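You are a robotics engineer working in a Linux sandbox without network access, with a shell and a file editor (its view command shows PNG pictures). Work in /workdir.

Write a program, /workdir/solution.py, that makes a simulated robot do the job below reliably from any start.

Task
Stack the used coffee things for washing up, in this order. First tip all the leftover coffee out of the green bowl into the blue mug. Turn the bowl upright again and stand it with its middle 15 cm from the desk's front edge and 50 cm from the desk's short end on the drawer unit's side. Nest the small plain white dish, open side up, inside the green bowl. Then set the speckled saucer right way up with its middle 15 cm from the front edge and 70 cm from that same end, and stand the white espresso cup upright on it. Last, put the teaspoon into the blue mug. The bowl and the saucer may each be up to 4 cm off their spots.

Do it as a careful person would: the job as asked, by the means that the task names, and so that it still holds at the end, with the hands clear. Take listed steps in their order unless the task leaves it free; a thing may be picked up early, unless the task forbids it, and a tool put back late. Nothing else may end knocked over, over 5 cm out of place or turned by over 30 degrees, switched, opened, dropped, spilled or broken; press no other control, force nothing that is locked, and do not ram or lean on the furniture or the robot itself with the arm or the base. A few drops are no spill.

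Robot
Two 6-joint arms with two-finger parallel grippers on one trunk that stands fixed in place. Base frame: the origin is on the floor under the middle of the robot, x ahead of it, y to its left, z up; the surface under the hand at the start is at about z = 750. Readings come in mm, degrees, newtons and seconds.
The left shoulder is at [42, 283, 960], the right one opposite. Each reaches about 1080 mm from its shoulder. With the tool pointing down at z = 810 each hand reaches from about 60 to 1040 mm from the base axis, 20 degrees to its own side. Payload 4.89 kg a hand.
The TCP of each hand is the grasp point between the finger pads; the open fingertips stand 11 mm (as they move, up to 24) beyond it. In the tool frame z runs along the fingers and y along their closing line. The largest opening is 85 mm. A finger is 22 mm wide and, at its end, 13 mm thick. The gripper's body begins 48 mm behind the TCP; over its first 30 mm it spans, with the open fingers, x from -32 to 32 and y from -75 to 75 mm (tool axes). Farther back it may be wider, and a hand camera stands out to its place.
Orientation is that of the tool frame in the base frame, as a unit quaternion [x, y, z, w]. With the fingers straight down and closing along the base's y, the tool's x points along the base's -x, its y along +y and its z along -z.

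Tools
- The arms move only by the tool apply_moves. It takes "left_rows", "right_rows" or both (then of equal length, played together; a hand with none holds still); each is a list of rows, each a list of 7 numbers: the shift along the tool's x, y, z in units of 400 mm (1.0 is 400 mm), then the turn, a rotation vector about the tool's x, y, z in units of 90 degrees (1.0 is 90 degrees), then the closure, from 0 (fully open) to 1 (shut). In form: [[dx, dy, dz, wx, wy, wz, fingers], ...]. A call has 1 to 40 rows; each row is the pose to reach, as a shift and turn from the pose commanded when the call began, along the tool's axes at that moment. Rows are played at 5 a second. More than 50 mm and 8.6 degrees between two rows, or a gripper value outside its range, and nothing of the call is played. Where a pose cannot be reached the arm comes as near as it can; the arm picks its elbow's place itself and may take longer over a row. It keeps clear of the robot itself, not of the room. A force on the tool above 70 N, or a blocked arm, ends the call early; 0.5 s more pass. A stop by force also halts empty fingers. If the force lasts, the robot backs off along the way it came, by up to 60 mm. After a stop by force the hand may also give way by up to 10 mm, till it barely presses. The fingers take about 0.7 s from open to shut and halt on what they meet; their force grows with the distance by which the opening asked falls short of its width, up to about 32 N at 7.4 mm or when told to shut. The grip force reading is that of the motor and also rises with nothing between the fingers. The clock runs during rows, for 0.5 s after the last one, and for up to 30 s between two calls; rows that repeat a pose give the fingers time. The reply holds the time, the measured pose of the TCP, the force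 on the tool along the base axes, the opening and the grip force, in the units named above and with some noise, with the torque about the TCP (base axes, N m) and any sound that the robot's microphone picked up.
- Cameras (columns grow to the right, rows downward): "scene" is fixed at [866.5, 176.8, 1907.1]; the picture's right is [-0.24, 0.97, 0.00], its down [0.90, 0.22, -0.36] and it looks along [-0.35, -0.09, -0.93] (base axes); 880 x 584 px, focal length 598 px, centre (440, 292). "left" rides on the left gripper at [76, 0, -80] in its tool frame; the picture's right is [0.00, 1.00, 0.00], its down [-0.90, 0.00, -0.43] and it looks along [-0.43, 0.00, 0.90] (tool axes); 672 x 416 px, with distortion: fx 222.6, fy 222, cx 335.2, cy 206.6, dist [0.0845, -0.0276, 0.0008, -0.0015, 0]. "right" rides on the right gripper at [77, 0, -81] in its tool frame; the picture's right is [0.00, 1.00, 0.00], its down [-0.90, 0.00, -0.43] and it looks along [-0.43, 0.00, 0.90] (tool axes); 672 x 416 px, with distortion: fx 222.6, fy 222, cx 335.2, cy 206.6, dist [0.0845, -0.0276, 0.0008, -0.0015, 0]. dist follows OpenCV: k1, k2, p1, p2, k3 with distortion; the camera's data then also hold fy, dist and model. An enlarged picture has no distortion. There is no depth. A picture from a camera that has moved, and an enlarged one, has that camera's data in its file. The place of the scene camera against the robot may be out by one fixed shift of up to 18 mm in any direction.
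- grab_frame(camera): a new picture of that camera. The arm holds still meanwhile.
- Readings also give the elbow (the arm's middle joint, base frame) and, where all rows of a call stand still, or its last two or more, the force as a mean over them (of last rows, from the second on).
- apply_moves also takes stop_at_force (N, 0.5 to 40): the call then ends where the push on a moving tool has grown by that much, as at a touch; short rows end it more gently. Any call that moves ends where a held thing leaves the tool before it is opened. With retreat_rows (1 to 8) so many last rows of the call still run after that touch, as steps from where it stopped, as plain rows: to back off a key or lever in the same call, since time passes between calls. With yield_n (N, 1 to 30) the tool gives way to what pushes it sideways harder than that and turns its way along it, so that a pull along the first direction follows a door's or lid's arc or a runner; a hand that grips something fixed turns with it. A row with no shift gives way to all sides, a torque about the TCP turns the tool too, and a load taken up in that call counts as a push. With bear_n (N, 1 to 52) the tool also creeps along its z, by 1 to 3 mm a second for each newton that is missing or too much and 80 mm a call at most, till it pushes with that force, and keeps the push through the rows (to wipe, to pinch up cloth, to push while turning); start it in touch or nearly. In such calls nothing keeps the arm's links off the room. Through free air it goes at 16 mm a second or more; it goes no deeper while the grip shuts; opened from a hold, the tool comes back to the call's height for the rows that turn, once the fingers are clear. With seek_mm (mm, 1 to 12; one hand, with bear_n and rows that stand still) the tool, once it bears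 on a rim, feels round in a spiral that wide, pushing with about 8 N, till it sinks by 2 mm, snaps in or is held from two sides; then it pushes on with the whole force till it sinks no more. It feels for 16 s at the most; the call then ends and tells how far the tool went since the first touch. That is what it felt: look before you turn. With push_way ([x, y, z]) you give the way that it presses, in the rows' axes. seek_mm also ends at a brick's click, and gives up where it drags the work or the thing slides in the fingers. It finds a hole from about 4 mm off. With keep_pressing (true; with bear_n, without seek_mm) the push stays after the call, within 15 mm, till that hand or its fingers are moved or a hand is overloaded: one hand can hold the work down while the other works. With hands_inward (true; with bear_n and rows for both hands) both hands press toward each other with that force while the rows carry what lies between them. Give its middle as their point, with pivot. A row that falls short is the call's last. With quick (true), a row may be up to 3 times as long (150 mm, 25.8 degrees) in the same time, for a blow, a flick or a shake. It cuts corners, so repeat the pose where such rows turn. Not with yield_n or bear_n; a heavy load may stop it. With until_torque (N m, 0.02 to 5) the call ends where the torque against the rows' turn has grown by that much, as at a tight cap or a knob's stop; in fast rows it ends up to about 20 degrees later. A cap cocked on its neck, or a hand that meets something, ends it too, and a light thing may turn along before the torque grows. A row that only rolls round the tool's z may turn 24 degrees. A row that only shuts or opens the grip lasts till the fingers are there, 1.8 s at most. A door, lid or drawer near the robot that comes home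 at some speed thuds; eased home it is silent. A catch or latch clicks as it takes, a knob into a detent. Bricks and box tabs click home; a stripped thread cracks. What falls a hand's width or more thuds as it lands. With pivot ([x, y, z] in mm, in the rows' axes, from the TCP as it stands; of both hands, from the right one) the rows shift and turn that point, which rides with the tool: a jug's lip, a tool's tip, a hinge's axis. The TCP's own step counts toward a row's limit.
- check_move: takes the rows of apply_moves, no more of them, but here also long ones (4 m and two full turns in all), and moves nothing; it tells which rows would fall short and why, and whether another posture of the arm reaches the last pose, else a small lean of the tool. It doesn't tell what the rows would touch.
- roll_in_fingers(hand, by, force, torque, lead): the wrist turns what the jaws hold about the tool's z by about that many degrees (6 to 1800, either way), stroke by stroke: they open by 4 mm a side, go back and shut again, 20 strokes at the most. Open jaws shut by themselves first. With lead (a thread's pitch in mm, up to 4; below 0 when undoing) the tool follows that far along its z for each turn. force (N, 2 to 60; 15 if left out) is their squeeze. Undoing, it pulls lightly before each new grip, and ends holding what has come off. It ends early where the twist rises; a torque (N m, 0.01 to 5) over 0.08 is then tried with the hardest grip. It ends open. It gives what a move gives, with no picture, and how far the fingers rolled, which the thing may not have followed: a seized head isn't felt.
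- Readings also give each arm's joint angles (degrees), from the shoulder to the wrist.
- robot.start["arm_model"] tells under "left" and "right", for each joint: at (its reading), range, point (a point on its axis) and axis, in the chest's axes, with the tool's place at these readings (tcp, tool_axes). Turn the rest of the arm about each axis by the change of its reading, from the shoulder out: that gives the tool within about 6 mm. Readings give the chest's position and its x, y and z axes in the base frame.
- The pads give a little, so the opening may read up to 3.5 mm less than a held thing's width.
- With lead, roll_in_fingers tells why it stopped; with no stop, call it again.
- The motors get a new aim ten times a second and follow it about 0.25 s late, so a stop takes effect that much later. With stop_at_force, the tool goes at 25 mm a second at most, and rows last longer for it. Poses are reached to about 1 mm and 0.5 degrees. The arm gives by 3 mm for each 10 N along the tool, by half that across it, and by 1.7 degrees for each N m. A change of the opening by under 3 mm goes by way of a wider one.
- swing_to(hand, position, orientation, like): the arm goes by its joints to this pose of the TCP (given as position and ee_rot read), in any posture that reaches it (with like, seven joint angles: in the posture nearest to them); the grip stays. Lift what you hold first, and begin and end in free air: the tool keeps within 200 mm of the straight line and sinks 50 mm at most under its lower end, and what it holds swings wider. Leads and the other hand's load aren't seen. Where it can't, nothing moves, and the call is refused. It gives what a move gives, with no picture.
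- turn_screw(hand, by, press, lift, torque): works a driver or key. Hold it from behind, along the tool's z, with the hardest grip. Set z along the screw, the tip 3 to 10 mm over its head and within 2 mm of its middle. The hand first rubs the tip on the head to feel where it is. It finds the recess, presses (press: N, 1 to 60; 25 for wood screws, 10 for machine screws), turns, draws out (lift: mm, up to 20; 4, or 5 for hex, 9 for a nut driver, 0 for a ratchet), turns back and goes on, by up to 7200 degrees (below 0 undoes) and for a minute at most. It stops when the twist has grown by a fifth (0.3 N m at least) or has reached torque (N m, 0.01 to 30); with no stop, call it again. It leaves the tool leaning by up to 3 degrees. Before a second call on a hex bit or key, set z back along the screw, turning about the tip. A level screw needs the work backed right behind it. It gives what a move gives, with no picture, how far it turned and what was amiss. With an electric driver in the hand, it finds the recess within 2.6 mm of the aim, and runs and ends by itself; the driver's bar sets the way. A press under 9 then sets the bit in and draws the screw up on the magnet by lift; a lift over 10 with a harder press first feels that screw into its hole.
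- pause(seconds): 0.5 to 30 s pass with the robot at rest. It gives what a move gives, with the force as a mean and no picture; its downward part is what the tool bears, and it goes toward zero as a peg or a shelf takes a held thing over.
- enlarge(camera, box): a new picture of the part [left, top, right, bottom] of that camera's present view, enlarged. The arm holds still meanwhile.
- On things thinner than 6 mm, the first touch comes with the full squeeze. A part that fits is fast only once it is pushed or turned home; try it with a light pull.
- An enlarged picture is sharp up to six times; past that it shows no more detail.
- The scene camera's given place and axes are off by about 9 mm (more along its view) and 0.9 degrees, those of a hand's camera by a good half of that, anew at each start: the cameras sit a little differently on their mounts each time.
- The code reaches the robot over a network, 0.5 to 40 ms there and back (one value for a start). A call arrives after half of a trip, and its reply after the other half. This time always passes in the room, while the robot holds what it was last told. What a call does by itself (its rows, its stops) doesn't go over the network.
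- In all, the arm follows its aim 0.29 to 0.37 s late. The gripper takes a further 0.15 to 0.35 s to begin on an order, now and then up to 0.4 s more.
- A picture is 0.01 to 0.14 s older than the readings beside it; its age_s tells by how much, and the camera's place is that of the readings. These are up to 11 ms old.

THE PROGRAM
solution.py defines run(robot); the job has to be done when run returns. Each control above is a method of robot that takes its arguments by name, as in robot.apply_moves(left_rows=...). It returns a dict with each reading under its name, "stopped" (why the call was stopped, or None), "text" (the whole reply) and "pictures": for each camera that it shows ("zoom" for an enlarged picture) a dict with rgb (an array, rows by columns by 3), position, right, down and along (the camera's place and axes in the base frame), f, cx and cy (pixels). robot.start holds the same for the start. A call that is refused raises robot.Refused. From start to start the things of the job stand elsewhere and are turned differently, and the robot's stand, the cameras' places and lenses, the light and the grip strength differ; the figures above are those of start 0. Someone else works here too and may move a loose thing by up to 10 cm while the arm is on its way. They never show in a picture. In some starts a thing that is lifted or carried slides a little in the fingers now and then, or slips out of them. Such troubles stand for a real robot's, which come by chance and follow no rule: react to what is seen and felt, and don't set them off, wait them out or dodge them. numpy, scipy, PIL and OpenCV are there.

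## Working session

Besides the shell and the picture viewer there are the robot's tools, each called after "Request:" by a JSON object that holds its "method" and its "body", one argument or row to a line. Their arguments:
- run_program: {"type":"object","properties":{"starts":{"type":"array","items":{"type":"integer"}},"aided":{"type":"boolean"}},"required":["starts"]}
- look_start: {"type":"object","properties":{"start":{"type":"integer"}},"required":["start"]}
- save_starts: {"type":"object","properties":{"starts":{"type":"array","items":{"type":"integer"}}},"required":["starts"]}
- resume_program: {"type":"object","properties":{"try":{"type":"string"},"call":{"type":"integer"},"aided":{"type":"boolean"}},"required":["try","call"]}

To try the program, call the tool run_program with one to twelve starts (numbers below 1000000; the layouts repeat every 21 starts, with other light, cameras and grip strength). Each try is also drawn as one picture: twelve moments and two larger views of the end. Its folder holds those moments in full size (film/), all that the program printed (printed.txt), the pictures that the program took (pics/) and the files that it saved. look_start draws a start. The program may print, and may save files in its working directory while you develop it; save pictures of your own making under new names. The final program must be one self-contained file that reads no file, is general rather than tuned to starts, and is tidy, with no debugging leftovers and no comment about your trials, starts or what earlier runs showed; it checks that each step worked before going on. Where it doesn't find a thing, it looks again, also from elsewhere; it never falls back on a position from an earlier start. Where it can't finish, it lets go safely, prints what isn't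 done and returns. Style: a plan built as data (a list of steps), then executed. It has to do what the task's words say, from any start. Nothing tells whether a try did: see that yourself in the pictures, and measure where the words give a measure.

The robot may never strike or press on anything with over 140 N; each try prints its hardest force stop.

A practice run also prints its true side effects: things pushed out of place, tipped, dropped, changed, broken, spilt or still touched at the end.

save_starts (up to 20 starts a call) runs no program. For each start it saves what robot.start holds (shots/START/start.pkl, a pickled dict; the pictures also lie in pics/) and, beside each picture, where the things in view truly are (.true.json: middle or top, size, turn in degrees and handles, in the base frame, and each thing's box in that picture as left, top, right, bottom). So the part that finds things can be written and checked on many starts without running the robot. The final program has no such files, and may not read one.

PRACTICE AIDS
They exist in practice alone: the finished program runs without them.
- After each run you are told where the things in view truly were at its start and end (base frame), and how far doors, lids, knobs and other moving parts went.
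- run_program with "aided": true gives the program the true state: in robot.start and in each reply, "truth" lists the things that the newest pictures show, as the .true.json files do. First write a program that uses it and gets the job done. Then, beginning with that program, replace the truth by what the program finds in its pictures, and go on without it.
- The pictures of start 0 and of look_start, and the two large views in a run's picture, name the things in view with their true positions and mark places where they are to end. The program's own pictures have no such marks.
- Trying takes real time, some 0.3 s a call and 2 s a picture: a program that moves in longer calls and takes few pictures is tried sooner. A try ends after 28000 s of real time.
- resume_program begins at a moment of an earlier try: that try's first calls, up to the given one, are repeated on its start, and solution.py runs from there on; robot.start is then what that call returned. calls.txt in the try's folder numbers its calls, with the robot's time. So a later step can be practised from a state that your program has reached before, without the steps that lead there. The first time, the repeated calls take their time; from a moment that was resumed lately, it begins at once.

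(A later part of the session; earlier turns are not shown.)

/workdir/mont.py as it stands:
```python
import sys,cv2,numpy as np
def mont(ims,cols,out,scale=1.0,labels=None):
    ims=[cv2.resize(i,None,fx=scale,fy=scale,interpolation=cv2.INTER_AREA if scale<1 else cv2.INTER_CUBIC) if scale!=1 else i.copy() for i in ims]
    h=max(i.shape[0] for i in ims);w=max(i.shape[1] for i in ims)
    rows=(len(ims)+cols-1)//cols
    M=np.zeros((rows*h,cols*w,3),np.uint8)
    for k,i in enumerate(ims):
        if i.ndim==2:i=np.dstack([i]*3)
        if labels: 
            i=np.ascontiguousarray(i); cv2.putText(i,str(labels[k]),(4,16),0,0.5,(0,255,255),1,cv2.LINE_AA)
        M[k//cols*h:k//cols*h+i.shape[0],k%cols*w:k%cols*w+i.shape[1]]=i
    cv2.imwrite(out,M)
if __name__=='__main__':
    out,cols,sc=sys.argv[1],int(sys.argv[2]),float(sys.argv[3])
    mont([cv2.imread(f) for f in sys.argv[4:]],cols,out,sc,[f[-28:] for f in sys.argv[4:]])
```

View /workdir/v/a.png

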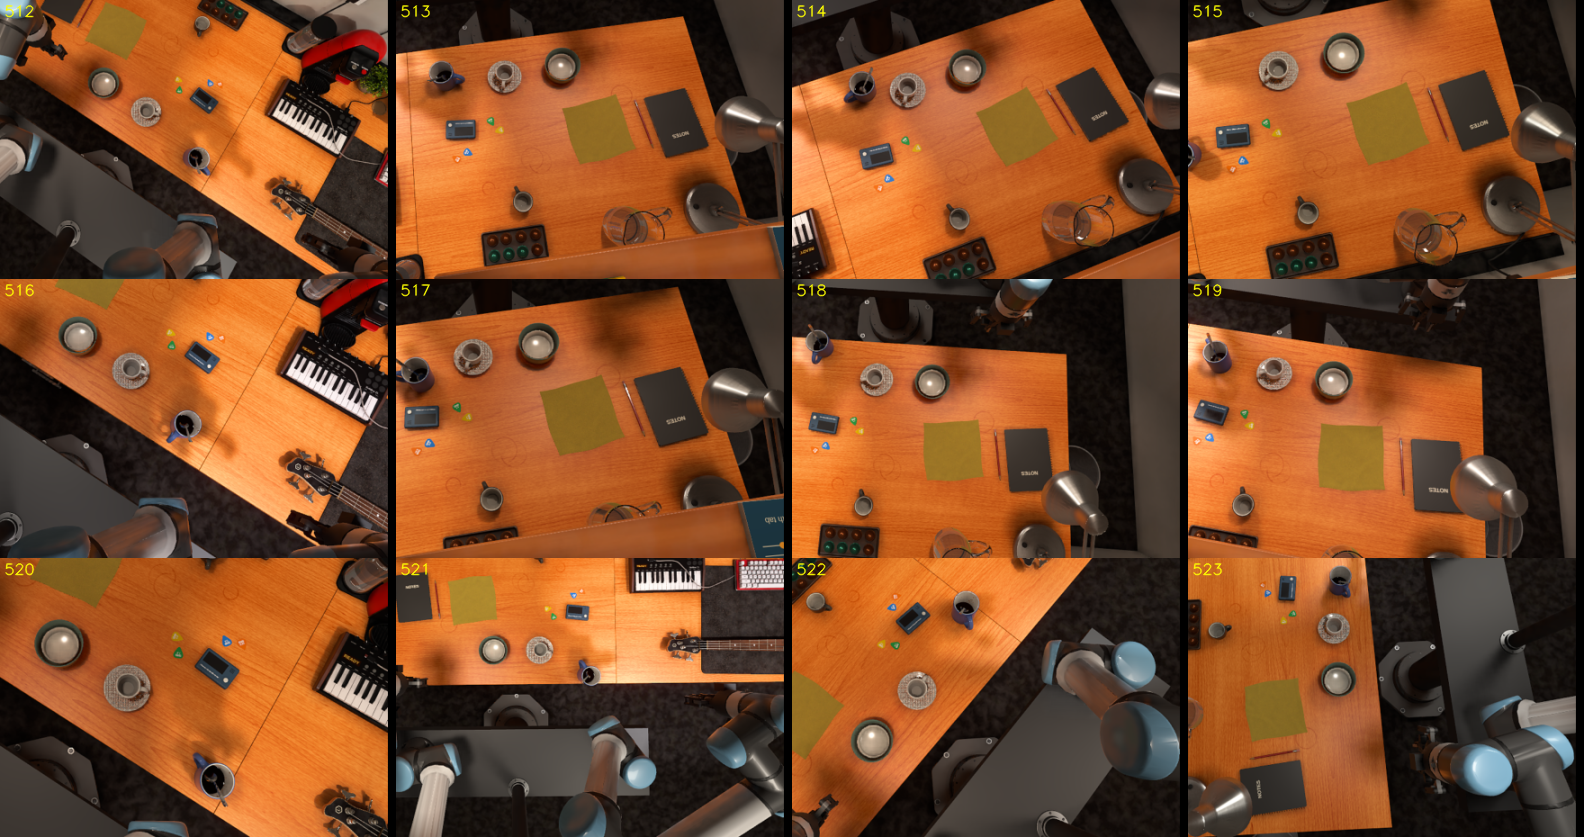

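Request:
{"method": "run_program", "body": {
  "starts": [500,501,502,503,504,505,506,507,508,509,510,511]
}}

```text
start 500: the program ran to its end; ended at 355 s after 174 calls; force stops 0; side effects: none; picture: runs/044_start500/film.png
truly, at the start (base frame, mm): slop bowl middle [670.0, 5.0, 779.0], turned -90.0 degrees; mug middle [405.0, -294.0, 797.0], turned 29.0 degrees; side desk top top [550.0, 50.0, 750.0], turned -90.0 degrees; sugar dish middle [998.0, 37.0, 765.0], turned -22.0 degrees; saucer middle [795.0, -125.0, 758.0], turned -90.0 degrees; espresso cup middle [944.0, -214.0, 778.0], turned -78.0 degrees; teaspoon middle [800.0, -10.0, 757.0], turned -28.0 degrees; cleaning cloth middle [728.0, 193.0, 751.0]
truly, at the end (base frame, mm): slop bowl middle [495.0, 105.0, 779.0], turned -157.0 degrees; mug middle [405.0, -294.0, 797.0], turned 29.0 degrees; side desk top top [550.0, 50.0, 750.0], turned -90.0 degrees; sugar dish middle [491.0, 103.0, 769.0], turned 37.0 degrees; saucer middle [497.0, -99.0, 758.0], turned -92.0 degrees; espresso cup middle [508.0, -106.0, 783.0], turned -29.0 degrees; teaspoon middle [378.0, -286.0, 820.0], turned -59.0 degrees; a tuning key middle [469.0, -699.0, 773.0], turned to -0.0 degrees (shut 0.0, open 540.0); e tuning key middle [458.0, -751.0, 773.0], turned to -0.0 degrees (shut 0.0, open 540.0); d tuning key middle [556.0, -688.0, 773.0], turned to 0.0 degrees (shut 0.0, open 540.0)
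truly, parts that move: tuner power button slides from 0 (shut) to 2 (open) mm: -0 at the start, -0 to -0 on the way, -0 at the end; e tuning key turns from 0 (shut) to 540 (open) degrees: -0 at the start, -0 to -0 on the way, -0 at the end; top drawer unit drawer slides from 0 (shut) to 455 (open) mm: 0 at the start, 0 to 0 on the way, 0 at the end; bass c piano key slides from 0 (shut) to 6 (open) mm: -0 at the start, -0 to -0 on the way, -0 at the end; bass d piano key slides from 0 (shut) to 6 (open) mm: -0 at the start, -0 to -0 on the way, -0 at the end; bass c sharp piano key slides from 0 (shut) to 6 (open) mm: -0 at the start, -0 to -0 on the way, -0 at the end; a tuning key turns from 0 (shut) to 540 (open) degrees: -0 at the start, -0 to -0 on the way, -0 at the end; d tuning key turns from 0 (shut) to 540 (open) degrees: 0 at the start, 0 to 0 on the way, 0 at the end
done: tip the coffee out of the green bowl into the blue mug
done: stand the green bowl 15 cm from the front edge and 50 cm from the end
done: stand the white dish in the green bowl
done: stand the saucer 15 cm from the front edge and 70 cm from the end
stand the espresso cup in the saucer: the espresso cup is not where it was
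stand the espresso cup in the saucer: the espresso cup touched too soon on its way down
done: stand the espresso cup in the saucer
put the teaspoon into the blue mug: the teaspoon is not in the fingers
done: put the teaspoon into the blue mug
done: look over the stacks once more

start 501: the program ran to its end; ended at 300 s after 138 calls; force stops 0; side effects: none; picture: runs/044_start501/film.png
truly, at the start (base frame, mm): slop bowl middle [588.0, 36.0, 779.0], turned -169.0 degrees; mug middle [490.0, -331.0, 797.0], turned 143.0 degrees; side desk top top [500.0, 100.0, 750.0], turned -90.0 degrees; sugar dish middle [1028.0, 89.0, 765.0], turned 104.0 degrees; saucer middle [745.0, -75.0, 758.0], turned -90.0 degrees; espresso cup middle [860.0, -150.0, 778.0], turned -130.0 degrees; teaspoon middle [750.0, 40.0, 757.0], turned -28.0 degrees; tuner power button middle [597.0, -252.0, 770.0], slid to -0.0 (shut 0.0, open 2.0); cleaning cloth middle [678.0, 243.0, 751.0]; chromatic tuner middle [615.0, -220.0, 758.0], turned -96.0 degrees; pick middle [635.0, -92.0, 751.0], turned 9.0 degrees; pick middle [709.0, -246.0, 750.0], turned -36.0 degrees; pick middle [696.0, -204.0, 750.0], turned 147.0 degrees; pick middle [601.0, -115.0, 751.0], turned 112.0 degrees
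truly, at the end (base frame, mm): slop bowl middle [447.0, 150.0, 779.0], turned 131.0 degrees; mug middle [490.0, -331.0, 797.0], turned 143.0 degrees; side desk top top [500.0, 100.0, 750.0], turned -90.0 degrees; sugar dish middle [451.0, 148.0, 769.0], turned 136.0 degrees; saucer middle [447.0, -51.0, 758.0], turned -92.0 degrees; espresso cup middle [456.0, -59.0, 783.0], turned -60.0 degrees; teaspoon middle [503.0, -325.0, 818.0], turned -91.0 degrees; a tuning key middle [419.0, -649.0, 773.0], turned to -0.0 degrees (shut 0.0, open 540.0); e tuning key middle [408.0, -701.0, 773.0], turned to -0.0 degrees (shut 0.0, open 540.0); d tuning key middle [506.0, -638.0, 773.0], turned to 0.0 degrees (shut 0.0, open 540.0); g tuning key middle [519.0, -693.0, 773.0], turned to 0.0 degrees (shut 0.0, open 540.0)
truly, parts that move: tuner power button slides from 0 (shut) to 2 (open) mm: -0 at the start, -0 to -0 on the way, -0 at the end; a tuning key turns from 0 (shut) to 540 (open) degrees: -0 at the start, -0 to -0 on the way, -0 at the end; e tuning key turns from 0 (shut) to 540 (open) degrees: -0 at the start, -0 to -0 on the way, -0 at the end; d tuning key turns from 0 (shut) to 540 (open) degrees: 0 at the start, 0 to 0 on the way, 0 at the end; bass c piano key slides from 0 (shut) to 6 (open) mm: -0 at the start, -0 to -0 on the way, -0 at the end; bass d piano key slides from 0 (shut) to 6 (open) mm: -0 at the start, -0 to -0 on the way, -0 at the end; bass c sharp piano key slides from 0 (shut) to 6 (open) mm: -0 at the start, -0 to -0 on the way, -0 at the end; bass e piano key slides from 0 (shut) to 6 (open) mm: -0 at the start, -0 to -0 on the way, -0 at the end
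done: tip the coffee out of the green bowl into the blue mug
done: stand the green bowl 15 cm from the front edge and 50 cm from the end
stand the white dish in the green bowl: the white dish is not where it was
done: stand the white dish in the green bowl
done: stand the saucer 15 cm from the front edge and 70 cm from the end
done: stand the espresso cup in the saucer
done: put the teaspoon into the blue mug
done: look over the stacks once more

start 502: the program ran to its end; ended at 286 s after 130 calls; force stops 0; side effects: none; picture: runs/044_start502/film.png
truly, at the start (base frame, mm): slop bowl middle [689.0, -19.0, 779.0], turned -105.0 degrees; mug middle [509.0, -253.0, 797.0], turned 114.0 degrees; side desk top top [600.0, 50.0, 750.0], turned -90.0 degrees; sugar dish middle [935.0, 160.0, 765.0], turned -90.0 degrees; saucer middle [845.0, -125.0, 758.0], turned -90.0 degrees; espresso cup middle [960.0, -200.0, 778.0], turned -130.0 degrees; teaspoon middle [903.0, 23.0, 757.0], turned -133.0 degrees; tuner power button middle [697.0, -302.0, 770.0], slid to -0.0 (shut 0.0, open 2.0); chromatic tuner middle [715.0, -270.0, 758.0], turned -96.0 degrees; pick middle [701.0, -165.0, 751.0], turned 112.0 degrees
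truly, at the end (base frame, mm): slop bowl middle [548.0, 100.0, 779.0], turned -91.0 degrees; mug middle [509.0, -253.0, 797.0], turned 115.0 degrees; side desk top top [600.0, 50.0, 750.0], turned -90.0 degrees; sugar dish middle [548.0, 95.0, 769.0], turned -62.0 degrees; saucer middle [550.0, -100.0, 758.0], turned -74.0 degrees; espresso cup middle [556.0, -107.0, 783.0], turned -44.0 degrees; teaspoon middle [507.0, -254.0, 819.0], turned -62.0 degrees; a tuning key middle [519.0, -699.0, 773.0], turned to -0.0 degrees (shut 0.0, open 540.0); e tuning key middle [508.0, -751.0, 773.0], turned to -0.0 degrees (shut 0.0, open 540.0)
truly, parts that move: tuner power button slides from 0 (shut) to 2 (open) mm: -0 at the start, -0 to -0 on the way, -0 at the end; a tuning key turns from 0 (shut) to 540 (open) degrees: -0 at the start, -0 to -0 on the way, -0 at the end; e tuning key turns from 0 (shut) to 540 (open) degrees: -0 at the start, -0 to -0 on the way, -0 at the end; bass c piano key slides from 0 (shut) to 6 (open) mm: -0 at the start, -0 to -0 on the way, -0 at the end; bass d piano key slides from 0 (shut) to 6 (open) mm: -0 at the start, -0 to -0 on the way, -0 at the end; bass c sharp piano key slides from 0 (shut) to 6 (open) mm: -0 at the start, -0 to -0 on the way, -0 at the end; d tuning key turns from 0 (shut) to 540 (open) degrees: 0 at the start, 0 to 0 on the way, 0 at the end; g tuning key turns from 0 (shut) to 540 (open) degrees: 0 at the start, 0 to 0 on the way, 0 at the end
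done: tip the coffee out of the green bowl into the blue mug
done: stand the green bowl 15 cm from the front edge and 50 cm from the end
done: stand the white dish in the green bowl
done: stand the saucer 15 cm from the front edge and 70 cm from the end
done: stand the espresso cup in the saucer
done: put the teaspoon into the blue mug
done: look over the stacks once more

start 503: the program ran to its end; ended at 280 s after 128 calls; force stops 0; side effects: none; picture: runs/044_start503/film.png
truly, at the start (base frame, mm): slop bowl middle [670.0, 55.0, 779.0], turned -90.0 degrees; mug middle [529.0, -273.0, 797.0], turned -33.0 degrees; side desk top top [550.0, 100.0, 750.0], turned -90.0 degrees; sugar dish middle [885.0, 210.0, 765.0], turned -90.0 degrees; saucer middle [795.0, -75.0, 758.0], turned -90.0 degrees; espresso cup middle [910.0, -150.0, 778.0], turned -130.0 degrees; teaspoon middle [800.0, 40.0, 757.0], turned -28.0 degrees; cleaning cloth middle [728.0, 243.0, 751.0]; tuner power button middle [647.0, -252.0, 770.0], slid to -0.0 (shut 0.0, open 2.0)
truly, at the end (base frame, mm): slop bowl middle [498.0, 156.0, 779.0], turned -74.0 degrees; mug middle [529.0, -273.0, 797.0], turned -33.0 degrees; side desk top top [550.0, 100.0, 750.0], turned -90.0 degrees; sugar dish middle [498.0, 156.0, 769.0], turned -61.0 degrees; saucer middle [500.0, -48.0, 758.0], turned -92.0 degrees; espresso cup middle [503.0, -57.0, 783.0], turned -71.0 degrees; teaspoon middle [505.0, -249.0, 818.0], turned -62.0 degrees; a tuning key middle [469.0, -649.0, 773.0], turned to -0.0 degrees (shut 0.0, open 540.0); e tuning key middle [458.0, -701.0, 773.0], turned to -0.0 degrees (shut 0.0, open 540.0); d tuning key middle [556.0, -638.0, 773.0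], turned to 0.0 degrees (shut 0.0, open 540.0); g tuning key middle [569.0, -693.0, 773.0], turned to 0.0 degrees (shut 0.0, open 540.0)
truly, parts that move: tuner power button slides from 0 (shut) to 2 (open) mm: -0 at the start, -0 to -0 on the way, -0 at the end; d tuning key turns from 0 (shut) to 540 (open) degrees: 0 at the start, 0 to 0 on the way, 0 at the end; bass c piano key slides from 0 (shut) to 6 (open) mm: -0 at the start, -0 to -0 on the way, -0 at the end; bass d piano key slides from 0 (shut) to 6 (open) mm: -0 at the start, -0 to -0 on the way, -0 at the end; bass c sharp piano key slides from 0 (shut) to 6 (open) mm: -0 at the start, -0 to -0 on the way, -0 at the end; bass e piano key slides from 0 (shut) to 6 (open) mm: -0 at the start, -0 to -0 on the way, -0 at the end; bass f piano key slides from 0 (shut) to 6 (open) mm: -0 at the start, -0 to -0 on the way, -0 at the end; bass g piano key slides from 0 (shut) to 6 (open) mm: -0 at the start, -0 to -0 on the way, -0 at the end
done: tip the coffee out of the green bowl into the blue mug
done: stand the green bowl 15 cm from the front edge and 50 cm from the end
done: stand the white dish in the green bowl
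done: stand the saucer 15 cm from the front edge and 70 cm from the end
done: stand the espresso cup in the saucer
done: put the teaspoon into the blue mug
done: look over the stacks once more

start 504: the program ran to its end; ended at 281 s after 129 calls; force stops 0; side effects: none; picture: runs/044_start504/film.png
truly, at the start (base frame, mm): slop bowl middle [588.0, 11.0, 779.0], turned 116.0 degrees; mug middle [451.0, -274.0, 797.0], turned -145.0 degrees; side desk top top [500.0, 100.0, 750.0], turned -90.0 degrees; sugar dish middle [835.0, 210.0, 765.0], turned -90.0 degrees; saucer middle [745.0, -75.0, 758.0], turned -90.0 degrees; espresso cup middle [876.0, -156.0, 778.0], turned 146.0 degrees; teaspoon middle [845.0, 69.0, 757.0], turned 37.0 degrees; cleaning cloth middle [678.0, 243.0, 751.0]; tuner power button middle [597.0, -252.0, 770.0], slid to -0.0 (shut 0.0, open 2.0)
truly, at the end (base frame, mm): slop bowl middle [447.0, 154.0, 779.0], turned 129.0 degrees; mug middle [451.0, -274.0, 797.0], turned -145.0 degrees; side desk top top [500.0, 100.0, 750.0], turned -90.0 degrees; sugar dish middle [448.0, 155.0, 769.0], turned -59.0 degrees; saucer middle [446.0, -51.0, 758.0], turned -164.0 degrees; espresso cup middle [439.0, -43.0, 783.0], turned 136.0 degrees; teaspoon middle [468.0, -246.0, 819.0], turned -90.0 degrees; a tuning key middle [419.0, -649.0, 773.0], turned to -0.0 degrees (shut 0.0, open 540.0); e tuning key middle [408.0, -701.0, 773.0], turned to -0.0 degrees (shut 0.0, open 540.0); d tuning key middle [506.0, -638.0, 773.0], turned to 0.0 degrees (shut 0.0, open 540.0); g tuning key middle [519.0, -693.0, 773.0], turned to 0.0 degrees (shut 0.0, open 540.0); pencil middle [680.0, 400.0, 754.0], turned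 7.0 degrees
truly, parts that move: tuner power button slides from 0 (shut) to 2 (open) mm: -0 at the start, -0 to -0 on the way, -0 at the end; a tuning key turns from 0 (shut) to 540 (open) degrees: -0 at the start, -0 to -0 on the way, -0 at the end; e tuning key turns from 0 (shut) to 540 (open) degrees: -0 at the start, -0 to -0 on the way, -0 at the end; d tuning key turns from 0 (shut) to 540 (open) degrees: 0 at the start, 0 to 0 on the way, 0 at the end; g tuning key turns from 0 (shut) to 540 (open) degrees: 0 at the start, 0 to 0 on the way, 0 at the end; bass c piano key slides from 0 (shut) to 6 (open) mm: -0 at the start, -0 to -0 on the way, -0 at the end; bass d piano key slides from 0 (shut) to 6 (open) mm: -0 at the start, -0 to -0 on the way, -0 at the end; bass c sharp piano key slides from 0 (shut) to 6 (open) mm: -0 at the start, -0 to -0 on the way, -0 at the end
done: tip the coffee out of the green bowl into the blue mug
done: stand the green bowl 15 cm from the front edge and 50 cm from the end
done: stand the white dish in the green bowl
done: stand the saucer 15 cm from the front edge and 70 cm from the end
done: stand the espresso cup in the saucer
done: put the teaspoon into the blue mug
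done: look over the stacks once more

start 505: the program ran to its end; ended at 363 s after 189 calls; force stops 0; side effects: none; picture: runs/044_start505/film.png
truly, at the start (base frame, mm): slop bowl middle [644.0, -42.0, 779.0], turned 165.0 degrees; mug middle [451.0, -266.0, 797.0], turned 41.0 degrees; side desk top top [550.0, 50.0, 750.0], turned -90.0 degrees; sugar dish middle [885.0, 161.0, 765.0], turned -90.0 degrees; saucer middle [795.0, -125.0, 758.0], turned -90.0 degrees; espresso cup middle [910.0, -200.0, 778.0], turned -130.0 degrees; teaspoon middle [880.0, 24.0, 757.0], turned -162.0 degrees; tuner power button middle [648.0, -302.0, 770.0], slid to -0.0 (shut 0.0, open 2.0); cleaning cloth middle [728.0, 193.0, 751.0]; chromatic tuner middle [665.0, -270.0, 758.0], turned -96.0 degrees
truly, at the end (base frame, mm): slop bowl middle [498.0, 102.0, 779.0], turned 110.0 degrees; mug middle [451.0, -266.0, 797.0], turned 42.0 degrees; side desk top top [550.0, 50.0, 750.0], turned -90.0 degrees; sugar dish middle [497.0, 101.0, 769.0], turned -105.0 degrees; saucer middle [500.0, -100.0, 758.0], turned -75.0 degrees; espresso cup middle [506.0, -110.0, 783.0], turned -56.0 degrees; teaspoon middle [442.0, -298.0, 820.0], turned 105.0 degrees; a tuning key middle [469.0, -699.0, 773.0], turned to -0.0 degrees (shut 0.0, open 540.0); e tuning key middle [458.0, -751.0, 773.0], turned to -0.0 degrees (shut 0.0, open 540.0); d tuning key middle [556.0, -688.0, 773.0], turned to 0.0 degrees (shut 0.0, open 540.0)
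truly, parts that move: tuner power button slides from 0 (shut) to 2 (open) mm: -0 at the start, -0 to -0 on the way, -0 at the end; a tuning key turns from 0 (shut) to 540 (open) degrees: -0 at the start, -0 to -0 on the way, -0 at the end; e tuning key turns from 0 (shut) to 540 (open) degrees: -0 at the start, -0 to -0 on the way, -0 at the end; d tuning key turns from 0 (shut) to 540 (open) degrees: 0 at the start, 0 to 0 on the way, 0 at the end; bass c piano key slides from 0 (shut) to 6 (open) mm: -0 at the start, -0 to -0 on the way, -0 at the end; top drawer unit drawer slides from 0 (shut) to 455 (open) mm: 0 at the start, 0 to 0 on the way, 0 at the end; desk lamp switch slides from 0 (shut) to 2 (open) mm: -0 at the start, -0 to -0 on the way, -0 at the end
done: tip the coffee out of the green bowl into the blue mug
done: stand the green bowl 15 cm from the front edge and 50 cm from the end
stand the white dish in the green bowl: the green bowl is not where it was
stand the white dish in the green bowl: the green bowl is not to be seen past the white dish
done: stand the green bowl 15 cm from the front edge and 50 cm from the end
done: stand the white dish in the green bowl
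done: stand the saucer 15 cm from the front edge and 70 cm from the end
done: stand the espresso cup in the saucer
put the teaspoon into the blue mug: stopped in row 5 (right hand): the held thing left the tool; the commanded pose is now the measured one
done: put the teaspoon into the blue mug
done: look over the stacks once more

start 506: the program ran to its end; ended at 277 s after 129 calls; force stops 0; side effects: none; picture: runs/044_start506/film.png
truly, at the start (base frame, mm): slop bowl middle [699.0, -46.0, 779.0], turned 100.0 degrees; mug middle [477.0, -385.0, 797.0], turned -129.0 degrees; side desk top top [600.0, 50.0, 750.0], turned -90.0 degrees; sugar dish middle [935.0, 160.0, 765.0], turned -90.0 degrees; saucer middle [845.0, -125.0, 758.0], turned -90.0 degrees; espresso cup middle [968.0, -202.0, 778.0], turned 168.0 degrees; teaspoon middle [930.0, -7.0, 757.0], turned -172.0 degrees; tuner power button middle [697.0, -302.0, 770.0], slid to -0.0 (shut 0.0, open 2.0); chromatic tuner middle [715.0, -270.0, 758.0], turned -96.0 degrees; pick middle [701.0, -165.0, 751.0], turned 112.0 degrees
truly, at the end (base frame, mm): slop bowl middle [551.0, 103.0, 779.0], turned 59.0 degrees; mug middle [477.0, -385.0, 797.0], turned -129.0 degrees; side desk top top [600.0, 50.0, 750.0], turned -90.0 degrees; sugar dish middle [554.0, 100.0, 769.0], turned -63.0 degrees; saucer middle [548.0, -97.0, 758.0], turned -90.0 degrees; espresso cup middle [540.0, -106.0, 783.0], turned -141.0 degrees; teaspoon middle [480.0, -386.0, 818.0], turned 57.0 degrees; a tuning key middle [519.0, -699.0, 773.0], turned to -0.0 degrees (shut 0.0, open 540.0); e tuning key middle [508.0, -751.0, 773.0], turned to -0.0 degrees (shut 0.0, open 540.0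)
truly, parts that move: tuner power button slides from 0 (shut) to 2 (open) mm: -0 at the start, -0 to -0 on the way, -0 at the end; a tuning key turns from 0 (shut) to 540 (open) degrees: -0 at the start, -0 to -0 on the way, -0 at the end; e tuning key turns from 0 (shut) to 540 (open) degrees: -0 at the start, -0 to -0 on the way, -0 at the end; d tuning key turns from 0 (shut) to 540 (open) degrees: 0 at the start, 0 to 0 on the way, 0 at the end; bass c piano key slides from 0 (shut) to 6 (open) mm: -0 at the start, -0 to -0 on the way, -0 at the end; top drawer unit drawer slides from 0 (shut) to 455 (open) mm: 0 at the start, 0 to 0 on the way, 0 at the end; desk lamp switch slides from 0 (shut) to 2 (open) mm: -0 at the start, -0 to -0 on the way, -0 at the end; bass d piano key slides from 0 (shut) to 6 (open) mm: -0 at the start, -0 to -0 on the way, -0 at the end
done: tip the coffee out of the green bowl into the blue mug
done: stand the green bowl 15 cm from the front edge and 50 cm from the end
done: stand the white dish in the green bowl
done: stand the saucer 15 cm from the front edge and 70 cm from the end
done: stand the espresso cup in the saucer
done: put the teaspoon into the blue mug
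done: look over the stacks once more

start 507: the program ran to its end; ended at 280 s after 129 calls; force stops 0; side effects: none; picture: runs/044_start507/film.png
truly, at the start (base frame, mm): slop bowl middle [646.0, 4.0, 779.0], turned -175.0 degrees; mug middle [436.0, -328.0, 797.0], turned -24.0 degrees; side desk top top [550.0, 100.0, 750.0], turned -90.0 degrees; sugar dish middle [956.0, 96.0, 765.0], turned -176.0 degrees; saucer middle [795.0, -75.0, 758.0], turned -90.0 degrees; espresso cup middle [910.0, -150.0, 778.0], turned -130.0 degrees; teaspoon middle [828.0, 69.0, 757.0], turned 43.0 degrees
truly, at the end (base frame, mm): slop bowl middle [502.0, 153.0, 779.0], turned 141.0 degrees; mug middle [436.0, -328.0, 797.0], turned -24.0 degrees; side desk top top [550.0, 100.0, 750.0], turned -90.0 degrees; sugar dish middle [502.0, 157.0, 769.0], turned -102.0 degrees; saucer middle [500.0, -47.0, 758.0], turned -105.0 degrees; espresso cup middle [502.0, -57.0, 783.0], turned -75.0 degrees; teaspoon middle [406.0, -331.0, 818.0], turned 28.0 degrees; a tuning key middle [469.0, -649.0, 773.0], turned to -0.0 degrees (shut 0.0, open 540.0); e tuning key middle [458.0, -701.0, 773.0], turned to -0.0 degrees (shut 0.0, open 540.0); d tuning key middle [556.0, -638.0, 773.0], turned to 0.0 degrees (shut 0.0, open 540.0); g tuning key middle [569.0, -693.0, 773.0], turned to 0.0 degrees (shut 0.0, open 540.0)
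truly, parts that move: tuner power button slides from 0 (shut) to 2 (open) mm: -0 at the start, -0 to -0 on the way, -0 at the end; a tuning key turns from 0 (shut) to 540 (open) degrees: -0 at the start, -0 to -0 on the way, -0 at the end; e tuning key turns from 0 (shut) to 540 (open) degrees: -0 at the start, -0 to -0 on the way, -0 at the end; d tuning key turns from 0 (shut) to 540 (open) degrees: 0 at the start, 0 to 0 on the way, 0 at the end; g tuning key turns from 0 (shut) to 540 (open) degrees: 0 at the start, 0 to 0 on the way, 0 at the end; top drawer unit drawer slides from 0 (shut) to 455 (open) mm: 0 at the start, 0 to 0 on the way, 0 at the end; bass c piano key slides from 0 (shut) to 6 (open) mm: -0 at the start, -0 to -0 on the way, -0 at the end; bass d piano key slides from 0 (shut) to 6 (open) mm: -0 at the start, -0 to -0 on the way, -0 at the end
done: tip the coffee out of the green bowl into the blue mug
done: stand the green bowl 15 cm from the front edge and 50 cm from the end
done: stand the white dish in the green bowl
done: stand the saucer 15 cm from the front edge and 70 cm from the end
done: stand the espresso cup in the saucer
done: put the teaspoon into the blue mug
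done: look over the stacks once more

start 508: the program ran to its end; ended at 301 s after 143 calls; force stops 0; side effects: none; picture: runs/044_start508/film.png
truly, at the start (base frame, mm): slop bowl middle [670.0, 55.0, 779.0], turned -90.0 degrees; mug middle [490.0, -270.0, 797.0], turned -75.0 degrees; side desk top top [550.0, 100.0, 750.0], turned -90.0 degrees; sugar dish middle [885.0, 210.0, 765.0], turned -90.0 degrees; saucer middle [795.0, -75.0, 758.0], turned -90.0 degrees; espresso cup middle [910.0, -150.0, 778.0], turned -130.0 degrees; teaspoon middle [916.0, 49.0, 757.0], turned 168.0 degrees; tuner power button middle [647.0, -252.0, 770.0], slid to -0.0 (shut 0.0, open 2.0); chromatic tuner middle [665.0, -220.0, 758.0], turned -96.0 degrees; cleaning cloth middle [728.0, 243.0, 751.0]; coffee machine power button middle [959.0, -542.0, 994.0], slid to -0.0 (shut 0.0, open 2.0)
truly, at the end (base frame, mm): slop bowl middle [498.0, 154.0, 779.0], turned -72.0 degrees; mug middle [490.0, -270.0, 797.0], turned -75.0 degrees; side desk top top [550.0, 100.0, 750.0], turned -90.0 degrees; sugar dish middle [501.0, 152.0, 769.0], turned -62.0 degrees; saucer middle [501.0, -47.0, 758.0], turned -95.0 degrees; espresso cup middle [501.0, -58.0, 783.0], turned -75.0 degrees; teaspoon middle [469.0, -266.0, 820.0], turned 44.0 degrees; a tuning key middle [469.0, -649.0, 773.0], turned to -0.0 degrees (shut 0.0, open 540.0); e tuning key middle [458.0, -701.0, 773.0], turned to -0.0 degrees (shut 0.0, open 540.0); d tuning key middle [556.0, -638.0, 773.0], turned to 0.0 degrees (shut 0.0, open 540.0); g tuning key middle [569.0, -693.0, 773.0], turned to 0.0 degrees (shut 0.0, open 540.0)
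truly, parts that move: tuner power button slides from 0 (shut) to 2 (open) mm: -0 at the start, -0 to -0 on the way, -0 at the end; coffee machine power button slides from 0 (shut) to 2 (open) mm: -0 at the start, -0 to -0 on the way, -0 at the end; a tuning key turns from 0 (shut) to 540 (open) degrees: -0 at the start, -0 to -0 on the way, -0 at the end; e tuning key turns from 0 (shut) to 540 (open) degrees: -0 at the start, -0 to -0 on the way, -0 at the end; d tuning key turns from 0 (shut) to 540 (open) degrees: 0 at the start, 0 to 0 on the way, 0 at the end; g tuning key turns from 0 (shut) to 540 (open) degrees: 0 at the start, 0 to 0 on the way, 0 at the end; bass c piano key slides from 0 (shut) to 6 (open) mm: -0 at the start, -0 to -0 on the way, -0 at the end; bass d piano key slides from 0 (shut) to 6 (open) mm: -0 at the start, -0 to -0 on the way, -0 at the end
done: tip the coffee out of the green bowl into the blue mug
done: stand the green bowl 15 cm from the front edge and 50 cm from the end
done: stand the white dish in the green bowl
stand the saucer 15 cm from the front edge and 70 cm from the end: the saucer is not in the fingers
done: stand the saucer 15 cm from the front edge and 70 cm from the end
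done: stand the espresso cup in the saucer
done: put the teaspoon into the blue mug
done: look over the stacks once more

start 509: the program ran to its end; ended at 285 s after 136 calls; force stops 0; side effects: none; picture: runs/044_start509/film.png
truly, at the start (base frame, mm): slop bowl middle [670.0, 5.0, 779.0], turned -90.0 degrees; mug middle [565.0, -358.0, 797.0], turned -90.0 degrees; side desk top top [550.0, 50.0, 750.0], turned -90.0 degrees; sugar dish middle [885.0, 160.0, 765.0], turned -90.0 degrees; saucer middle [795.0, -125.0, 758.0], turned -90.0 degrees; espresso cup middle [910.0, -200.0, 778.0], turned -130.0 degrees; teaspoon middle [871.0, 21.0, 757.0], turned -160.0 degrees; tuner power button middle [647.0, -302.0, 770.0], slid to -0.0 (shut 0.0, open 2.0); chromatic tuner middle [665.0, -270.0, 758.0], turned -96.0 degrees; pick middle [651.0, -165.0, 751.0], turned 112.0 degrees; cleaning cloth middle [728.0, 193.0, 751.0]; pencil middle [730.0, 350.0, 754.0], turned 7.0 degrees; pick middle [685.0, -142.0, 751.0], turned 9.0 degrees; pick middle [746.0, -254.0, 750.0], turned 147.0 degrees; pick middle [759.0, -296.0, 750.0], turned -36.0 degrees
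truly, at the end (base frame, mm): slop bowl middle [498.0, 104.0, 779.0], turned -74.0 degrees; mug middle [565.0, -358.0, 797.0], turned -90.0 degrees; side desk top top [550.0, 50.0, 750.0], turned -90.0 degrees; sugar dish middle [498.0, 104.0, 769.0], turned -44.0 degrees; saucer middle [499.0, -98.0, 758.0], turned -91.0 degrees; espresso cup middle [489.0, -102.0, 783.0], turned -151.0 degrees; teaspoon middle [566.0, -357.0, 818.0], turned 87.0 degrees; a tuning key middle [469.0, -699.0, 773.0], turned to -0.0 degrees (shut 0.0, open 540.0); e tuning key middle [458.0, -751.0, 773.0], turned to -0.0 degrees (shut 0.0, open 540.0); d tuning key middle [556.0, -688.0, 773.0], turned to 0.0 degrees (shut 0.0, open 540.0)
truly, parts that move: tuner power button slides from 0 (shut) to 2 (open) mm: -0 at the start, -0 to -0 on the way, -0 at the end; a tuning key turns from 0 (shut) to 540 (open) degrees: -0 at the start, -0 to -0 on the way, -0 at the end; e tuning key turns from 0 (shut) to 540 (open) degrees: -0 at the start, -0 to -0 on the way, -0 at the end; d tuning key turns from 0 (shut) to 540 (open) degrees: 0 at the start, 0 to 0 on the way, 0 at the end; bass c piano key slides from 0 (shut) to 6 (open) mm: -0 at the start, -0 to -0 on the way, -0 at the end; bass d piano key slides from 0 (shut) to 6 (open) mm: -0 at the start, -0 to -0 on the way, -0 at the end; bass c sharp piano key slides from 0 (shut) to 6 (open) mm: -0 at the start, -0 to -0 on the way, -0 at the end; g tuning key turns from 0 (shut) to 540 (open) degrees: 0 at the start, 0 to 0 on the way, 0 at the end
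done: tip the coffee out of the green bowl into the blue mug
done: stand the green bowl 15 cm from the front edge and 50 cm from the end
done: stand the white dish in the green bowl
done: stand the saucer 15 cm from the front edge and 70 cm from the end
stand the espresso cup in the saucer: the espresso cup is not where it was
done: stand the espresso cup in the saucer
done: put the teaspoon into the blue mug
done: look over the stacks once more

start 510: the program ran to its end; ended at 288 s after 129 calls; force stops 0; side effects: none; picture: runs/044_start510/film.png
truly, at the start (base frame, mm): slop bowl middle [620.0, 5.0, 779.0], turned -90.0 degrees; mug middle [429.0, -382.0, 797.0], turned 23.0 degrees; side desk top top [500.0, 50.0, 750.0], turned -90.0 degrees; sugar dish middle [1008.0, 29.0, 765.0], turned 169.0 degrees; saucer middle [745.0, -125.0, 758.0], turned -90.0 degrees; espresso cup middle [860.0, -200.0, 778.0], turned -130.0 degrees; teaspoon middle [781.0, 3.0, 757.0], turned -19.0 degrees; coffee machine power button middle [909.0, -592.0, 994.0], slid to -0.0 (shut 0.0, open 2.0); brew button middle [911.0, -626.0, 994.0], slid to -0.0 (shut 0.0, open 2.0); tuner power button middle [598.0, -302.0, 770.0], slid to -0.0 (shut 0.0, open 2.0); bass c piano key middle [741.0, -529.0, 777.0], slid to -0.0 (shut 0.0, open 6.0); bass d piano key middle [741.0, -549.0, 777.0], slid to -0.0 (shut 0.0, open 6.0); bass c sharp piano key middle [761.0, -538.0, 781.0], slid to -0.0 (shut 0.0, open 6.0); capsule drawer middle [917.0, -608.0, 927.0], slid to 0.0 (shut 0.0, open 85.0); chromatic tuner middle [615.0, -270.0, 758.0], turned -96.0 degrees; bass d sharp piano key middle [761.0, -560.0, 781.0], slid to -0.0 (shut 0.0, open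 6.0)
truly, at the end (base frame, mm): slop bowl middle [445.0, 104.0, 779.0], turned -164.0 degrees; mug middle [429.0, -382.0, 797.0], turned 23.0 degrees; side desk top top [500.0, 50.0, 750.0], turned -90.0 degrees; sugar dish middle [443.0, 102.0, 769.0], turned -144.0 degrees; saucer middle [446.0, -96.0, 758.0], turned -90.0 degrees; espresso cup middle [450.0, -108.0, 783.0], turned -71.0 degrees; teaspoon middle [411.0, -373.0, 818.0], turned -90.0 degrees; a tuning key middle [419.0, -699.0, 773.0], turned to -0.0 degrees (shut 0.0, open 540.0); e tuning key middle [408.0, -751.0, 773.0], turned to -0.0 degrees (shut 0.0, open 540.0); d tuning key middle [506.0, -688.0, 773.0], turned to 0.0 degrees (shut 0.0, open 540.0); g tuning key middle [519.0, -743.0, 773.0], turned to 0.0 degrees (shut 0.0, open 540.0); pencil middle [680.0, 350.0, 754.0], turned 7.0 degrees
truly, parts that move: coffee machine power button slides from 0 (shut) to 2 (open) mm: -0 at the start, -0 to -0 on the way, -0 at the end; brew button slides from 0 (shut) to 2 (open) mm: -0 at the start, -0 to -0 on the way, -0 at the end; tuner power button slides from 0 (shut) to 2 (open) mm: -0 at the start, -0 to -0 on the way, -0 at the end; bass c piano key slides from 0 (shut) to 6 (open) mm: -0 at the start, -0 to -0 on the way, -0 at the end; bass d piano key slides from 0 (shut) to 6 (open) mm: -0 at the start, -0 to -0 on the way, -0 at the end; bass c sharp piano key slides from 0 (shut) to 6 (open) mm: -0 at the start, -0 to -0 on the way, -0 at the end; capsule drawer slides from 0 (shut) to 85 (open) mm: 0 at the start, 0 to 0 on the way, 0 at the end; bass d sharp piano key slides from 0 (shut) to 6 (open) mm: -0 at the start, -0 to -0 on the way, -0 at the end
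done: tip the coffee out of the green bowl into the blue mug
done: stand the green bowl 15 cm from the front edge and 50 cm from the end
done: stand the white dish in the green bowl
done: stand the saucer 15 cm from the front edge and 70 cm from the end
done: stand the espresso cup in the saucer
done: put the teaspoon into the blue mug
done: look over the stacks once more

start 511: the program ran to its end; ended at 278 s after 129 calls; force stops 0; side effects: none; picture: runs/044_start511/film.png
truly, at the start (base frame, mm): slop bowl middle [620.0, 105.0, 779.0], turned -90.0 degrees; mug middle [441.0, -174.0, 797.0], turned -7.0 degrees; side desk top top [500.0, 150.0, 750.0], turned -90.0 degrees; sugar dish middle [835.0, 260.0, 765.0], turned -90.0 degrees; saucer middle [745.0, -25.0, 758.0], turned -90.0 degrees; espresso cup middle [887.0, -105.0, 778.0], turned 26.0 degrees; teaspoon middle [849.0, 102.0, 757.0], turned 153.0 degrees; cleaning cloth middle [678.0, 293.0, 751.0]; tuner power button middle [597.0, -202.0, 770.0], slid to -0.0 (shut 0.0, open 2.0); pencil middle [680.0, 450.0, 754.0], turned 7.0 degrees; chromatic tuner middle [615.0, -170.0, 758.0], turned -96.0 degrees
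truly, at the end (base frame, mm): slop bowl middle [446.0, 205.0, 779.0], turned -77.0 degrees; mug middle [441.0, -174.0, 797.0], turned -7.0 degrees; side desk top top [500.0, 150.0, 750.0], turned -90.0 degrees; sugar dish middle [443.0, 205.0, 769.0], turned -44.0 degrees; saucer middle [444.0, 1.0, 758.0], turned -165.0 degrees; espresso cup middle [441.0, 8.0, 783.0], turned 121.0 degrees; teaspoon middle [407.0, -180.0, 819.0], turned 27.0 degrees; a tuning key middle [419.0, -599.0, 773.0], turned to -0.0 degrees (shut 0.0, open 540.0); e tuning key middle [408.0, -651.0, 773.0], turned to -0.0 degrees (shut 0.0, open 540.0); d tuning key middle [506.0, -588.0, 773.0], turned to 0.0 degrees (shut 0.0, open 540.0); g tuning key middle [519.0, -643.0, 773.0], turned to 0.0 degrees (shut 0.0, open 540.0)
truly, parts that move: tuner power button slides from 0 (shut) to 2 (open) mm: -0 at the start, -0 to -0 on the way, -0 at the end; bass c piano key slides from 0 (shut) to 6 (open) mm: -0 at the start, -0 to -0 on the way, -0 at the end; bass d piano key slides from 0 (shut) to 6 (open) mm: -0 at the start, -0 to -0 on the way, -0 at the end; bass e piano key slides from 0 (shut) to 6 (open) mm: -0 at the start, -0 to -0 on the way, -0 at the end; bass f piano key slides from 0 (shut) to 6 (open) mm: -0 at the start, -0 to -0 on the way, -0 at the end; d tuning key turns from 0 (shut) to 540 (open) degrees: 0 at the start, 0 to 0 on the way, 0 at the end; a tuning key turns from 0 (shut) to 540 (open) degrees: -0 at the start, -0 to -0 on the way, -0 at the end; e tuning key turns from 0 (shut) to 540 (open) degrees: -0 at the start, -0 to -0 on the way, -0 at the end
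done: tip the coffee out of the green bowl into the blue mug
done: stand the green bowl 15 cm from the front edge and 50 cm from the end
done: stand the white dish in the green bowl
done: stand the saucer 15 cm from the front edge and 70 cm from the end
done: stand the espresso cup in the saucer
done: put the teaspoon into the blue mug
done: look over the stacks once more
```

```bash
cd /workdir; python dev/ends.py 044 >/dev/null; cp v/a.png v/ends44.png; cat > dev/t60.py <<'E'
import sys,glob,cv2
sys.path[:0]=['/workdir']
from mont import mont
ims=[];names=[]
for d in sorted(glob.glob('/workdir/runs/04[34]_*')):
    calls=[l.split() for l in open(d+'/calls.txt') if l[0].isdigit()]
    k=next(i for i in range(1,len(calls)) if calls[i][3]=='pause' and float(calls[i][1])-float(calls[i-1][1])>2.4)
    n=sum(c[3]=='grab_frame' for c in calls[:k])
    fs=[f for f in sorted(glob.glob(d+'/pics/*.png')) if '/000_' not in f and 'scene' not in f]
    ims.append(cv2.imread(fs[n])); names.append(d.split('start')[1])
mont(ims,6,'/workdir/v/empty.png',0.39,names)
E
python dev/t60.py; cmp solution.py runs/044_start511/solution.py && cmp solution.py runs/043_start512/solution.py && echo "same file as run"; grep -nE "open\(|pickle|truth|imwrite|TODO|start [0-9]|trial run" solution.py; python -m pyflakes solution.py 2>&1 | head -3; awk 'length>127' solution.py | wc -l; wc -l solution.py
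```

```text
same file as run
python3.13: No module named pyflakes
0
1563 solution.py
```

View /workdir/v/ends44.png

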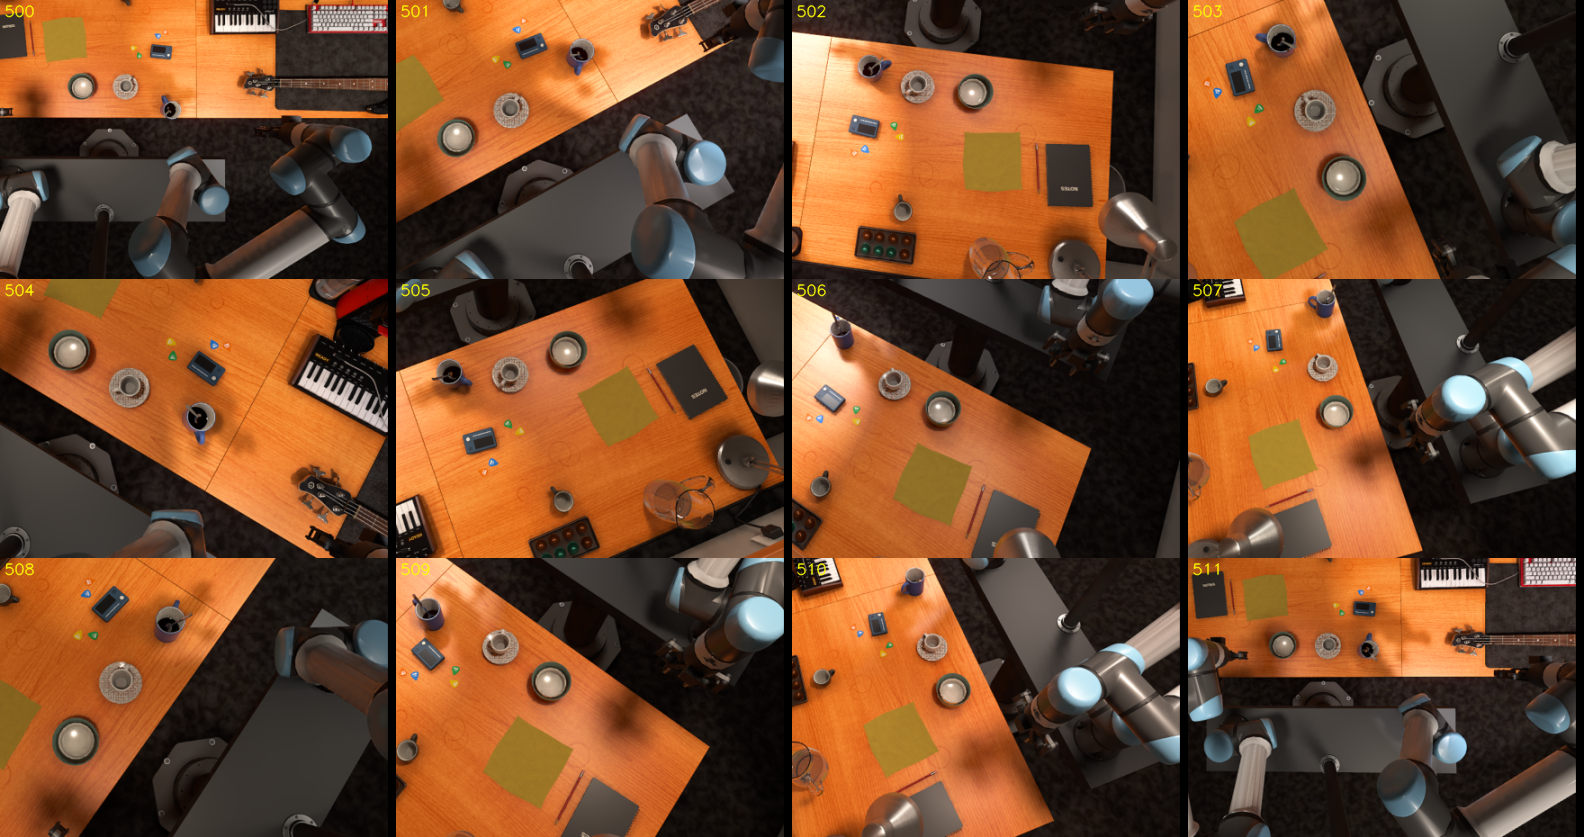

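View /workdir/v/empty.png

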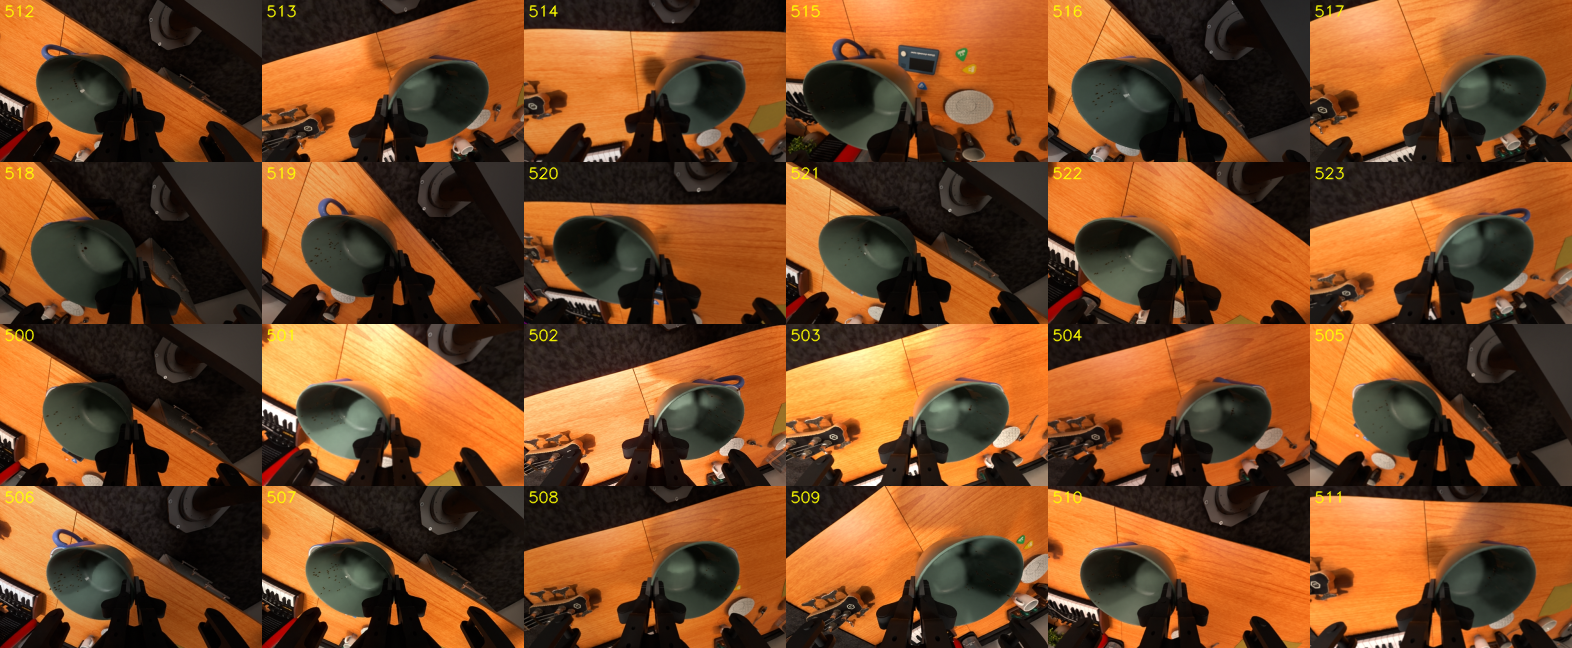

